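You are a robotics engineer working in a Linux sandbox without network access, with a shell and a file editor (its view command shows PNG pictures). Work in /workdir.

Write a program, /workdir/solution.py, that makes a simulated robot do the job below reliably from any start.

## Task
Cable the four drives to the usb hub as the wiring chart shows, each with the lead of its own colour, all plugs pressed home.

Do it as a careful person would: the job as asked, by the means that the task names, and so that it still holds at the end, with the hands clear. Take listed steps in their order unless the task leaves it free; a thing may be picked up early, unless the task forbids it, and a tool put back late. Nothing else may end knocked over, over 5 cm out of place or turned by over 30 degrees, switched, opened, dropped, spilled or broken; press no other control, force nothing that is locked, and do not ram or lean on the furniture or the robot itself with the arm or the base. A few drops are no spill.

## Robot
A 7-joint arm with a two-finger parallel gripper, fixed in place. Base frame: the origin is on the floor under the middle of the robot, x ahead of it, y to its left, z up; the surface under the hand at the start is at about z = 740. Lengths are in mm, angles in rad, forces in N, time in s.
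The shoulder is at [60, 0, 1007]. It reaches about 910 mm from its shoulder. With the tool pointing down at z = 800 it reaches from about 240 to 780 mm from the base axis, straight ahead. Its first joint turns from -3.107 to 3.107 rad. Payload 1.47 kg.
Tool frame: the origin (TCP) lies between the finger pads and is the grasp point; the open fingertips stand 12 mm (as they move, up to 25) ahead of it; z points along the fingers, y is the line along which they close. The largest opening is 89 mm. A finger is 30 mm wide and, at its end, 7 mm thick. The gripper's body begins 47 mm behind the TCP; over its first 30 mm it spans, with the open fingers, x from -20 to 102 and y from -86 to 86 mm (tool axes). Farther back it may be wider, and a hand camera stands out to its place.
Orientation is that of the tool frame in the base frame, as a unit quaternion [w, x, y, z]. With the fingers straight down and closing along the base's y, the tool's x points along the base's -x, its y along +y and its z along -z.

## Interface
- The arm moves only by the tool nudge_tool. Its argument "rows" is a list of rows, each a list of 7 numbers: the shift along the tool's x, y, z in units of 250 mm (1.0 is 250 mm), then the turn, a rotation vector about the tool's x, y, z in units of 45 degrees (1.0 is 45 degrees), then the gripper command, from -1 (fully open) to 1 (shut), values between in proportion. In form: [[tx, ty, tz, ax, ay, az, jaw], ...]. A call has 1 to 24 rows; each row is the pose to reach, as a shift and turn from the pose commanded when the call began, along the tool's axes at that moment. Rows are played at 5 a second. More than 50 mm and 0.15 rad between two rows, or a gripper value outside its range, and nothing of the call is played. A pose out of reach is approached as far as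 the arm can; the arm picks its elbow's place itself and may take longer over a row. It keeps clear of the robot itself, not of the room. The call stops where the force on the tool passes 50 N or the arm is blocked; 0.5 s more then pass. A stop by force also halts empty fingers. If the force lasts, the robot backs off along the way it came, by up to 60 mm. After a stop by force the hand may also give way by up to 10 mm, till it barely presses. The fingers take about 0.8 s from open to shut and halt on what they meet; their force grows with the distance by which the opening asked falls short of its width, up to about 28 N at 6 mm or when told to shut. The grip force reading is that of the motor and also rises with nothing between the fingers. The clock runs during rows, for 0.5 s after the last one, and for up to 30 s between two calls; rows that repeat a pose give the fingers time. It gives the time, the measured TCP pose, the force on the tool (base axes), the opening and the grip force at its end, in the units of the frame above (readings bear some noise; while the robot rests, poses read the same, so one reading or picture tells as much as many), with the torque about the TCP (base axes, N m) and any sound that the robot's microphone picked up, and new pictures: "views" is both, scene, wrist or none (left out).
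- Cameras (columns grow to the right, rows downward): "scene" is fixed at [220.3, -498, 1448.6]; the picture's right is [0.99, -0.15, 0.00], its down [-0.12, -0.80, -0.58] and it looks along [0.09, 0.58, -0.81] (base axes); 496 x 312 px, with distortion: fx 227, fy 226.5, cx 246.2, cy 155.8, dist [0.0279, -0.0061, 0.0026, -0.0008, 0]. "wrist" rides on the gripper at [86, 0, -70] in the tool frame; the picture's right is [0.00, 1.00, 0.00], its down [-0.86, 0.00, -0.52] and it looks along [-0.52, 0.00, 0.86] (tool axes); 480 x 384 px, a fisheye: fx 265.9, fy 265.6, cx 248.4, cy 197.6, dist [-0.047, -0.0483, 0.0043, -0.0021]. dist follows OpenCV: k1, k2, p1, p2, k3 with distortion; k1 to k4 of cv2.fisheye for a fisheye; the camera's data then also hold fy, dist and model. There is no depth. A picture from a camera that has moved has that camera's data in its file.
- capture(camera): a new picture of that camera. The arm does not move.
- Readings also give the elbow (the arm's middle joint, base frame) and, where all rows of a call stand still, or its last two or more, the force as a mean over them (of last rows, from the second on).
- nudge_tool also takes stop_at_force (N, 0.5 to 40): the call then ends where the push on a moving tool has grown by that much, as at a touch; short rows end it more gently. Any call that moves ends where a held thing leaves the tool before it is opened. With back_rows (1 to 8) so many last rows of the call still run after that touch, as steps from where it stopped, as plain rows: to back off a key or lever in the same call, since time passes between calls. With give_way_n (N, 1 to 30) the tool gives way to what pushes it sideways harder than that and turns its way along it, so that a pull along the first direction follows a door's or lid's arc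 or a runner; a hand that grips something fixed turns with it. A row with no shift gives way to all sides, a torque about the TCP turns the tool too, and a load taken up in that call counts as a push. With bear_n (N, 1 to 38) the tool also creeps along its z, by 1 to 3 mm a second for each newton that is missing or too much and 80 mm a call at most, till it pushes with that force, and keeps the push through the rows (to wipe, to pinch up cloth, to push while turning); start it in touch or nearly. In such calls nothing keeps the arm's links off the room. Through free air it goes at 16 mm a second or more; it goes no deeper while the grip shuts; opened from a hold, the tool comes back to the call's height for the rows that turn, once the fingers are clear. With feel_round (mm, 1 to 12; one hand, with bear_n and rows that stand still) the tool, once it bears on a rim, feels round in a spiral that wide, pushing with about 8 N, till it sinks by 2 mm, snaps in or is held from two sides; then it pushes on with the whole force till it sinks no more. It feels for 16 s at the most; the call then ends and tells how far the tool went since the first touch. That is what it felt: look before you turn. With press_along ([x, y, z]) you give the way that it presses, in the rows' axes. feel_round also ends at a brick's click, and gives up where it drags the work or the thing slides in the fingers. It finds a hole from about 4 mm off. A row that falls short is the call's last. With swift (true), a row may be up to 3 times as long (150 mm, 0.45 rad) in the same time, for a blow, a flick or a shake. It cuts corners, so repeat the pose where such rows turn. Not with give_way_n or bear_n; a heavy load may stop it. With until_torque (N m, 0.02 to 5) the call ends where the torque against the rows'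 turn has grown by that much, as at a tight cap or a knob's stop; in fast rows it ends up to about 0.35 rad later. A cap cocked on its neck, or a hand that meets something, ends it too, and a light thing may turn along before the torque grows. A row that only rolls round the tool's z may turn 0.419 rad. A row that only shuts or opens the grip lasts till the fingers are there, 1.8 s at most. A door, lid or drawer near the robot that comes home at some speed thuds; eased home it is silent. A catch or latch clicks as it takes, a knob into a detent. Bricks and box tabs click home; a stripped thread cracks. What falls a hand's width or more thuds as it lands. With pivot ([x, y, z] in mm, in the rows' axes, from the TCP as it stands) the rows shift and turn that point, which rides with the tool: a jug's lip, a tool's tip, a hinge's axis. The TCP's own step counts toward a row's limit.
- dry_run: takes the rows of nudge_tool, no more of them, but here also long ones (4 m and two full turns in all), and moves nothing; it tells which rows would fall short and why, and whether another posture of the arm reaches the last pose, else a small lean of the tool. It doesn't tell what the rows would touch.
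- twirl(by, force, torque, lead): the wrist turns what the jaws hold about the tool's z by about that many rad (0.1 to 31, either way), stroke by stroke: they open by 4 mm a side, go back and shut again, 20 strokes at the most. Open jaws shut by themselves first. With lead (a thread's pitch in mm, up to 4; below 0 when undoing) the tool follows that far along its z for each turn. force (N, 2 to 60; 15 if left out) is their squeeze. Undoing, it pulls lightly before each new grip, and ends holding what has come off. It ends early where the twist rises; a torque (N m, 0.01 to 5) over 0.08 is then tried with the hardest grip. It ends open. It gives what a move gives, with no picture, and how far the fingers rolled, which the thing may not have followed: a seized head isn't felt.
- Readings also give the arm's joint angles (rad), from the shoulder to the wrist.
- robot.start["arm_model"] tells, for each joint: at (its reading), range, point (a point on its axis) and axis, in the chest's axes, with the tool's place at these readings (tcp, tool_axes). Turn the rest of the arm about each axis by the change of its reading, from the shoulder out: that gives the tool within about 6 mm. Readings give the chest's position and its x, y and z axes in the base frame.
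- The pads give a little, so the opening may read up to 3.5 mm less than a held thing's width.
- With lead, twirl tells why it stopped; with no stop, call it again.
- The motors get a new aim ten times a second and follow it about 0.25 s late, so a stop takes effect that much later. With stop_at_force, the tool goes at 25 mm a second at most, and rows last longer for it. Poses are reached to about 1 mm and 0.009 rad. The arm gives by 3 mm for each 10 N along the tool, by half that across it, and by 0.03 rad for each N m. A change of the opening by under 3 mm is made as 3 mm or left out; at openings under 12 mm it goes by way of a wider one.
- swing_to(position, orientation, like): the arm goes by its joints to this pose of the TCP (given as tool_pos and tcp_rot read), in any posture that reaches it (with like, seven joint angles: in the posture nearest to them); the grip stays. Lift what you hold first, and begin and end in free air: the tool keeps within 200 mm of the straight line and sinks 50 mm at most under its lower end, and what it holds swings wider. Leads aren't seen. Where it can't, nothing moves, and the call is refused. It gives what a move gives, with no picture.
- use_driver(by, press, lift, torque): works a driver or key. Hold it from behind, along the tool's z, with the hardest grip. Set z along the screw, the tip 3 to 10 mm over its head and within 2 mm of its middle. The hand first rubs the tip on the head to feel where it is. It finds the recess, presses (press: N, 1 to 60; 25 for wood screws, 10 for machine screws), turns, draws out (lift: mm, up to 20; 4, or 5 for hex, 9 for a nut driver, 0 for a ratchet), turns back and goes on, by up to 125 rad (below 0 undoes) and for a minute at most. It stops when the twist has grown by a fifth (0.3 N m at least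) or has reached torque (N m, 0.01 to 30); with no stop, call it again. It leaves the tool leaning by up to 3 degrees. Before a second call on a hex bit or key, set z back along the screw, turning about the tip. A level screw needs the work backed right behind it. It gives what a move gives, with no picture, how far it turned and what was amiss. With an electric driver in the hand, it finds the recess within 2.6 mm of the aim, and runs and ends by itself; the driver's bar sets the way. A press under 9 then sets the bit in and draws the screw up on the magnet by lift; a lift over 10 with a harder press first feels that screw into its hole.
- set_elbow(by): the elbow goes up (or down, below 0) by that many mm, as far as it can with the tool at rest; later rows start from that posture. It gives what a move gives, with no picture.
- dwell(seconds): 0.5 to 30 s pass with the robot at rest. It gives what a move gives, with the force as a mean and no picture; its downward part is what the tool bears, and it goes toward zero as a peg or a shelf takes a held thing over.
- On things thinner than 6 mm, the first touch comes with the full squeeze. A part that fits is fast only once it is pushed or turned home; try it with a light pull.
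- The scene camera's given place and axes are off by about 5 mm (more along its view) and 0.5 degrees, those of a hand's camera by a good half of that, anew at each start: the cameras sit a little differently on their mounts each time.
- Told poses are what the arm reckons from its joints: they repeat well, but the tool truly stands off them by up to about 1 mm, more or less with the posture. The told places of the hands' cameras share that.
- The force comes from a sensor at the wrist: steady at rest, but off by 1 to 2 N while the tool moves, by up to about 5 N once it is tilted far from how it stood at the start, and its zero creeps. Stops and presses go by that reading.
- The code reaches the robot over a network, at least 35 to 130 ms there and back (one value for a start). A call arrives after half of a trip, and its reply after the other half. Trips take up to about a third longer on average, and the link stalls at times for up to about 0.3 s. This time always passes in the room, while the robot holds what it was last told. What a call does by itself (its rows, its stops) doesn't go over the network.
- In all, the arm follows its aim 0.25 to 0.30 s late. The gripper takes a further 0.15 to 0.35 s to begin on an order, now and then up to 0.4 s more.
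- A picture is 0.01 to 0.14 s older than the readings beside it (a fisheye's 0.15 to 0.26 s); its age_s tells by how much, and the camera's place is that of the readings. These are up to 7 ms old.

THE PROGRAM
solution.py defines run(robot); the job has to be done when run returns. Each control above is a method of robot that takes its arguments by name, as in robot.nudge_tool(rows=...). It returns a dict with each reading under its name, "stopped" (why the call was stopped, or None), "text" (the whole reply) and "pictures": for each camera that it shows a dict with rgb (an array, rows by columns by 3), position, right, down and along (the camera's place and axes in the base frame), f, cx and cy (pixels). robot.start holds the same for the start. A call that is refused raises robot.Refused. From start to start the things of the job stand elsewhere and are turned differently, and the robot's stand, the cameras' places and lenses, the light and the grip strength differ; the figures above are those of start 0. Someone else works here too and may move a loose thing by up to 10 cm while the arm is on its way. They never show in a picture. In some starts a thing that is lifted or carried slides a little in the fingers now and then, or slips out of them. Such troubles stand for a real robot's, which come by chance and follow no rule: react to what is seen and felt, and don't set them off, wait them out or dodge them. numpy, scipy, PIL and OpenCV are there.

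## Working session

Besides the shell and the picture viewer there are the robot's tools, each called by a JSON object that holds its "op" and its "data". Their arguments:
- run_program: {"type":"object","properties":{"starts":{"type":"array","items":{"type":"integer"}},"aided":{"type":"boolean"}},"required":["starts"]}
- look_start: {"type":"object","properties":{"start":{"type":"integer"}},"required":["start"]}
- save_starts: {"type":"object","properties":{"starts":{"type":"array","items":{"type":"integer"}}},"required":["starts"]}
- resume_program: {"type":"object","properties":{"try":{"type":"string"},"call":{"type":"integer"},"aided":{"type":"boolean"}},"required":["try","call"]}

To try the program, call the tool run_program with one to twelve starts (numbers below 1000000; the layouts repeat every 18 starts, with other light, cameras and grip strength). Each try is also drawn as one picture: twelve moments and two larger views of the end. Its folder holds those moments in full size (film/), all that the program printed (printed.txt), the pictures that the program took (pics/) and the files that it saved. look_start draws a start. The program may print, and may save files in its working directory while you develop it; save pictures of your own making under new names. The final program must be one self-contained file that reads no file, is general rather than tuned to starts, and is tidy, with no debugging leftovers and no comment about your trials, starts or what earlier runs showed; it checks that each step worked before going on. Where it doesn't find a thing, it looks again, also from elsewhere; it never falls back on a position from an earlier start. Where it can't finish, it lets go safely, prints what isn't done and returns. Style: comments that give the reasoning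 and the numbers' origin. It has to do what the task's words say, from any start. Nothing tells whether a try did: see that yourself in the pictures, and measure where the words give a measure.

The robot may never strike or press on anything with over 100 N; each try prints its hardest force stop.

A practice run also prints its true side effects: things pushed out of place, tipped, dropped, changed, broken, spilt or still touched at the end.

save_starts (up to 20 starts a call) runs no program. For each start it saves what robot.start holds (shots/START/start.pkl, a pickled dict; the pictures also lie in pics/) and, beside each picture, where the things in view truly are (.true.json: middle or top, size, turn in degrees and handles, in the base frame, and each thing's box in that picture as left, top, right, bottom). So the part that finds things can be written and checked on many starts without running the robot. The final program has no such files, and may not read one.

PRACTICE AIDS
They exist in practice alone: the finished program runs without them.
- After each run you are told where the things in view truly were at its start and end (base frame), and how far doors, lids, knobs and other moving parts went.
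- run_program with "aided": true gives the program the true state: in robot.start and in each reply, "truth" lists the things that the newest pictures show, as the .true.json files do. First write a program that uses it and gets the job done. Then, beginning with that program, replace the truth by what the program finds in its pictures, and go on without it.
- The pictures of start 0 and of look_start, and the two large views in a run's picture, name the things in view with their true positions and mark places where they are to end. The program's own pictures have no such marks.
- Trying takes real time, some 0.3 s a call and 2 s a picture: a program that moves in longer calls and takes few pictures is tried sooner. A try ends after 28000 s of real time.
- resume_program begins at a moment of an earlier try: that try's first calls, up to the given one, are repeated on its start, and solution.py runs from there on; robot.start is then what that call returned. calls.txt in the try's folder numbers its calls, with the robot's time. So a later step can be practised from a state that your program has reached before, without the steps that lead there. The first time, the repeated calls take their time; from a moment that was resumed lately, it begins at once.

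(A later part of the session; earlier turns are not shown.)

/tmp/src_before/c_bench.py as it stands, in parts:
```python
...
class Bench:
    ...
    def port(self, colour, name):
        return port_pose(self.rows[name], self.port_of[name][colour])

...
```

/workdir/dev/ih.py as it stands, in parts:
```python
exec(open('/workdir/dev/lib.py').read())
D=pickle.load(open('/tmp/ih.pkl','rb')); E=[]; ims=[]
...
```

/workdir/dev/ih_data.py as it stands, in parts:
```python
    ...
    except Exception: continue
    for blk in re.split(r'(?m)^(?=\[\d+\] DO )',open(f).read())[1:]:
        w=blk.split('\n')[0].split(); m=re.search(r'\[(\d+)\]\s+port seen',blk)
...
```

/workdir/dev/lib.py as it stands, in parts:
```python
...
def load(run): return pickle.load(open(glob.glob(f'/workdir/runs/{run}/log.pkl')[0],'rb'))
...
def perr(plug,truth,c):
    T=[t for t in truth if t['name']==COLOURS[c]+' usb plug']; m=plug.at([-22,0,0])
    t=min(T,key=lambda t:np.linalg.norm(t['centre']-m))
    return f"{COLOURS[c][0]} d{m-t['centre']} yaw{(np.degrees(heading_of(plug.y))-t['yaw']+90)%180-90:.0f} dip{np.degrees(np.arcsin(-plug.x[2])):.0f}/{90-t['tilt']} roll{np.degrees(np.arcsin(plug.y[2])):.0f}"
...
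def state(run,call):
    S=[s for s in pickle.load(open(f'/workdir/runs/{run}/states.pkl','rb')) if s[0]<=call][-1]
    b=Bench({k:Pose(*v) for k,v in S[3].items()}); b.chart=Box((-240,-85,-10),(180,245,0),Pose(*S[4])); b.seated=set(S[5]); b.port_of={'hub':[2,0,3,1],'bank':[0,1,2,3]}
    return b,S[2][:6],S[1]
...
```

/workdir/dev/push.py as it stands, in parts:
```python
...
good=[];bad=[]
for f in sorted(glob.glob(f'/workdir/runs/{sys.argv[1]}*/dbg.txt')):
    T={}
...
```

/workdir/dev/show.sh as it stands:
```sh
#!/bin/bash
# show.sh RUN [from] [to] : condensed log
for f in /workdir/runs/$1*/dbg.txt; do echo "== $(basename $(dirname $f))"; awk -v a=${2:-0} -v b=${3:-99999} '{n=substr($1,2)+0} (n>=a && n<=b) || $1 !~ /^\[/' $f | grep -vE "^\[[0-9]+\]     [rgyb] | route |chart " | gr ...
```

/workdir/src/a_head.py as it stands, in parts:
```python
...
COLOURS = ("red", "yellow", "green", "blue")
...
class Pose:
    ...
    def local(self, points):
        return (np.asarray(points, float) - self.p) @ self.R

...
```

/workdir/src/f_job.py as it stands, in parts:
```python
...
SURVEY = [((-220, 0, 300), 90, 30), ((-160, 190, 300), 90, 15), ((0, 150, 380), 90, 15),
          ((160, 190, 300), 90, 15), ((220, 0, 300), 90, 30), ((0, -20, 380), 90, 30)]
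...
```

```bash
cd /workdir && export OMP_NUM_THREADS=1; cat > dev/porterr.py <<'E'
# true seat vs estimated port, hover sighting, first-peck plug place
exec(open('/workdir/dev/lib.py').read())
import re
A=[]
for f in sorted(glob.glob(f'/workdir/runs/{sys.argv[1]}*/dbg.txt')):
    run=f.split('/')[-2]; L=load(run)
    for blk in re.split(r'(?m)^(?=\[\d+\] DO )',open(f).read())[1:]:
        w=blk.split('\n')[0].split(); m=re.search(r'\[(\d+)\]\s+port seen (\S+) \[(.*?)\] held err\[(.*?)\]',blk); s=re.search(r'\[(\d+)\] SURVEY',blk)
        if not m or not s or 'TROUBLE' in blk.split('SURVEY')[0]: continue
        n=int(m[1]); c=COLOURS.index(w[2]); b,_,_=state(run,n); port=b.port(c,w[3]); way=int(w[-1])
        T=[t for k,r in L if int(s[1])-16<int(k)<=int(s[1]) for t in r['truth'] if t['name']==COLOURS[c]+' usb plug']
        t=port.local(min(T,key=lambda t:np.linalg.norm(t['centre']-port.p))['centre']); seen=np.array(m[3].split(),float); he=np.array(m[4].split(),float)
        A.append([*t[:2],float(m[2]),*seen[:2],-way*he[2],-way*he[1],blk.count(' peck '),way,w[3]=='hub'])
        if A[-1][7]>1: print(run,n,w[2][0]+w[3][0],w[4],np.array(A[-1]))
A=np.array(A); np.set_printoptions(precision=2)
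print(len(A),'mean',A.mean(0),'sd',A.std(0)); G=A[A[:,2]>0.6]
for way in (1,-1):
    H=G[G[:,8]==way]; print(way,len(H),H.mean(0)[:7],H.std(0)[:7])
for k in (0,1):
    need=G[:,k]-G[:,5+k]; print('need sd',need.std(),'corr with seen',np.corrcoef(need,G[:,3+k])[0,1],'slope',np.polyfit(G[:,3+k],need,1))
E
python3 dev/porterr.py '02[12]'; python3 - <<'E'
import pickle
L=pickle.load(open('/workdir/runs/022_start1/log.pkl','rb')); print([t for t in L[40][1]['truth'] if 'plug' in t['name']][:1])
E
```

```text
021_start0 463 gh N52/4a0 [-0.1 -0.4  0.9  0.6 -0.5 -0.3 -0.1  3.   1.   1. ]
021_start17 759 gb N45/21a0 [ 0.2  0.   0.2  4.   4.   1.6 -0.2  3.  -1.   0. ]
021_start2 92 bb N58/4a0 [ 0.2  0.3  1.  -0.8  0.9  0.3  0.9  2.  -1.   0. ]
022_start0 203 yb N58/4a0 [-0.6  0.7  0.9 -0.1  0.6 -0.2  0.6  3.   1.   0. ]
022_start0 504 rb N58/4a0 [-1.1  1.2  0.9  0.1  1.  -0.5  0.3  3.  -1.   0. ]
022_start1 269 yh N38/20a0 [-0.7  0.5  0.8  2.2  2.   0.7  0.2  9.  -1.   1. ]
022_start1 552 rb B50/7a3 [-0.1 -0.1  0.9 -0.1  1.3  0.5  0.1  5.  -1.   0. ]
022_start11 319 gh N0/4b0 [-1.1  0.4  0.6 -0.4 -2.2  0.8 -0.3  3.   1.   1. ]
022_start16 94 bb N58/4a0 [ 0.2 -0.3  1.  -0.4  0.1 -0.7  0.6  2.  -1.   0. ]
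022_start4 226 yb N45/4a0 [-0.3  0.1  0.5 -0.4 -1.   0.3  1.1  3.   1.   0. ]
022_start9 205 yb N52/4a0 [ 0.5  0.   0.7  0.8 -0.1  0.4  0.7  3.   1.   0. ]
022_start9 576 rb N0/4b0 [ 1.  -1.3  0.7  4.   0.2 -0.3  0.2  5.  -1.   0. ]
108 mean [-0.16  0.24  0.68  0.34 -0.02  0.1   0.04  1.3  -0.24  0.5 ] sd [0.71 1.2  0.26 1.59 1.44 0.75 0.5  1.04 0.97 0.5 ]
1 26 [-0.03 -0.14  0.84  0.37  0.09 -0.25 -0.03] [0.69 2.08 0.09 0.81 0.38 0.48 0.6 ]
-1 44 [-0.13  0.3   0.87 -0.03  0.12  0.16  0.14] [0.67 0.55 0.1  1.23 0.64 0.65 0.45]
need sd 0.8025835674184523 corr with seen 0.017640914053075805 slope [ 0.01 -0.1 ]
need sd 1.5763254567373406 corr with seen 0.2473179519296686 slope [ 0.69 -0.01]
[{'name': 'red usb plug', 'centre': [297.0, 325.0, 744.0], 'size': [16.0, 9.0, 44.0], 'yaw': -44.0, 'tilt': 90, 'foot_top_z': [740.0, 749.0]}]
```

```bash
cd /workdir && export OMP_NUM_THREADS=1; sed -i 's/need=G\[:,k\]-G\[:,5+k\]/G=G[abs(G[:,1])<4]; need=G[:,k]+G[:,5+k]/' dev/porterr.py; cat >> dev/porterr.py <<'E'
print('resid', (G[:,1]+G[:,6]-0.7*G[:,4]).std(), 'held across vs seen',np.corrcoef(G[:,6],G[:,4])[0,1],'seat vs seen',np.corrcoef(G[:,1],G[:,4])[0,1])
for k in (1,2):
    H=G[(G[:,7]>1)==(k==2)]; print(np.c_[H[:,0]+H[:,5]-0.25*H[:,3],H[:,1]+H[:,6]-0.7*H[:,4]].round(1).tolist())
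E
python3 dev/porterr.py '02[12]' | tail -5
```

```text
need sd 0.9972497484483668 corr with seen 0.18621640538392278 slope [ 0.17 -0.07]
need sd 0.7302734517899259 corr with seen 0.1900572840796867 slope [0.25 0.32]
resid 0.761046799509477 held across vs seen -0.10131065037620865 seat vs seen 0.3680750728568032
[[0.8, -0.3], [-0.3, 0.8], [-1.6, 0.5], [0.5, 0.6], [2.0, 0.1], [0.9, 0.0], [0.8, 0.7], [0.9, 0.2], [2.3, 0.5], [1.1, 0.9], [-0.2, 0.3], [0.5, 0.8], [0.7, -0.9], [1.8, -0.4], [-0.9, 0.2], [0.7, -0.1], [0.1, 0.4], [0.6, 0.1], [-0.2, 1.5], [-0.5, -0.7], [0.2, 0.2], [-0.0, -0.5], [0.1, -0.8], [0.3, 0.3], [1.0, 0.1], [-0.7, 0.9], [-0.8, 0.8], [1.6, -0.2], [-1.2, -1.1], [0.5, -0.4], [0.1, -0.6], [-0.7, 0.3], [-0.9, 0.7], [1.5, 0.7], [-0.2, -0.1], [-1.2, 0.1], [-1.6, 0.5], [-1.6, 1.2], [-0.8, 0.7], [0.9, 0.4], [-0.5, 0.1], [-1.0, 0.2], [-1.5, 0.5], [-1.8, 1.7], [0.9, 1.8], [-0.3, 0.6], [1.1, 0.3], [-1.3, 0.7], [-1.2, -0.1], [-0.9, 0.8], [-1.1, 0.3], [-0.2, 3.0], [0.4, -1.9], [-0.2, 0.4], [-1.9, 0.8], [1.5, 0.3], [-0.6, -0.4], [-0.5, 1.3], [-1.2, -0.6], [0.3, 0.3]]
[[-0.6, -0.2], [0.7, 0.6], [-0.7, 0.8], [-1.7, 0.8], [-0.6, -0.7], [0.5, -0.9], [-0.4, 0.2], [0.7, 0.8], [-0.3, -1.3]]
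```

```bash
cd /workdir && G="peck|sink|true|touch" dev/show.sh 022_start0 203 232 | head -17;  G="peck|sink|true|touch" dev/show.sh 022_start0 504 535 | head -17; G="peck|sink|true|touch" dev/show.sh 022_start9 205 235 | head -17; G="peck|sink|true|touch" dev/show.sh 022_start4 226 255 | head -17
```

```text
== 022_start0
[203] peck 0 0 0
[206] touch [-0.3 0.6 -1.1] free [-0.5 0.8 0. ]
[208] 12 sink 0.4 [0.8 -2.2 12.2] 5.9 False
[211] true[-8.6 0.7 -0.6] tilt0 yaw1
[211] peck 2.5 0 0
[216] touch [0. 0. -0.9] free [-0.5 0.3 -0.2]
[218] 12 sink -0.2 [-0.3 -2.5 12.6] 5.9 False
[221] true[-6.6 1.5 1.5] tilt2 yaw1
[221] peck -2.5 0 0
[224] touch [0.2 -0.1 -1.4] free [-0.4 0.3 -0.4]
[227] 12 sink 3.5 [0.5 -2.4 10.8] 5.9 False
[228] 22 sink 8.2 [1.4 -2.5 11.8] 5.9 True
[228] 32 sink 8.2 [1.4 -2.5 11.8] 5.9 True
[228] 42 sink 8.2 [1.4 -2.5 11.8] 5.9 True
== 022_start0
[504] peck 0 0 0
[509] touch [-0.2 0.4 -0.7] free [-0.4 -1.1 -1.5]
[511] 12 sink 0.3 [1.5 -2.2 13.6] 5.9 False
[514] true[-6.6 1.9 -0.5] tilt1 yaw0
[514] peck 2.5 0 0
[517] touch [0. -0.2 -0.2] free [-0.2 -1.4 -1.5]
[519] 12 sink 0.2 [0.3 -2.1 12.9] 5.9 False
[522] true[-5.6 0.6 1. ] tilt3 yaw-1
[522] peck -2.5 0 0
[527] touch [-0.3 0.3 -1.4] free [-0.3 -0.7 -2.1]
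[529] 12 sink 1.7 [1.4 -0.3 11.6] 5.9 False
[531] 22 sink 4.2 [0.4 0.4 21.1] 5.9 False
[533] 32 sink 6.0 [-0.9 -1. 32.7] 6.4 False
[535] 42 sink 9.7 [-1.7 -4.2 36.9] 5.9 True
== 022_start9
[205] peck 0 0 0
[210] touch [-0.1 0.4 -0.9] free [0.1 0.4 -0.7]
[212] 12 sink 0.2 [0.6 -2.6 12.3] 6.0 False
[215] true[-6.4 0.8 -0.2] tilt1 yaw3
[215] peck 2.5 0 0
[218] touch [-0.3 -1. -1. ] free [0.1 0.6 -0.7]
[220] 12 sink 0.3 [-0.9 -1.2 11.6] 6.0 False
[223] true[-6.4 0.7 2.7] tilt4 yaw3
[223] peck -2.5 0 0
[226] touch [0.8 0.6 -1.3] free [0.3 0.5 -1.1]
[228] 12 sink 1.9 [1.3 -3.1 13.8] 6.0 False
[229] 22 sink 2.2 [1.5 -5. 20.8] 6.0 False
[231] 32 sink 9.0 [2.5 -3.8 23.8] 6.0 True
[231] 42 sink 9.0 [2.5 -3.8 23.8] 6.0 True
== 022_start4
[226] peck 0 0 0
[229] touch [-0.2 0.6 -0.5] free [0.2 -0.3 -0.1]
[231] 12 sink 0.3 [-0.3 -1.7 14.4] 6.1 False
[234] true[-7.8 1.1 -0.3] tilt1 yaw1
[234] peck 2.5 0 0
[239] touch [0.4 0. -0.7] free [0.3 -0.3 -0.1]
[241] 12 sink 0.2 [-0.3 -2.8 14.7] 6.1 False
[244] true[-6.8 1. 1.7] tilt2 yaw1
[244] peck -2.5 0 0
[247] touch [0.1 0.1 -1. ] free [0.2 -0.4 -0.2]
[249] 12 sink 2.5 [-0.6 -0.8 12.8] 6.1 False
[251] 22 sink 5.0 [-0.7 0.8 21.5] 6.1 False
[252] 32 sink 9.8 [0.9 -2.5 21.5] 6.1 True
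[252] 42 sink 9.8 [0.9 -2.5 21.5] 6.1 True
```

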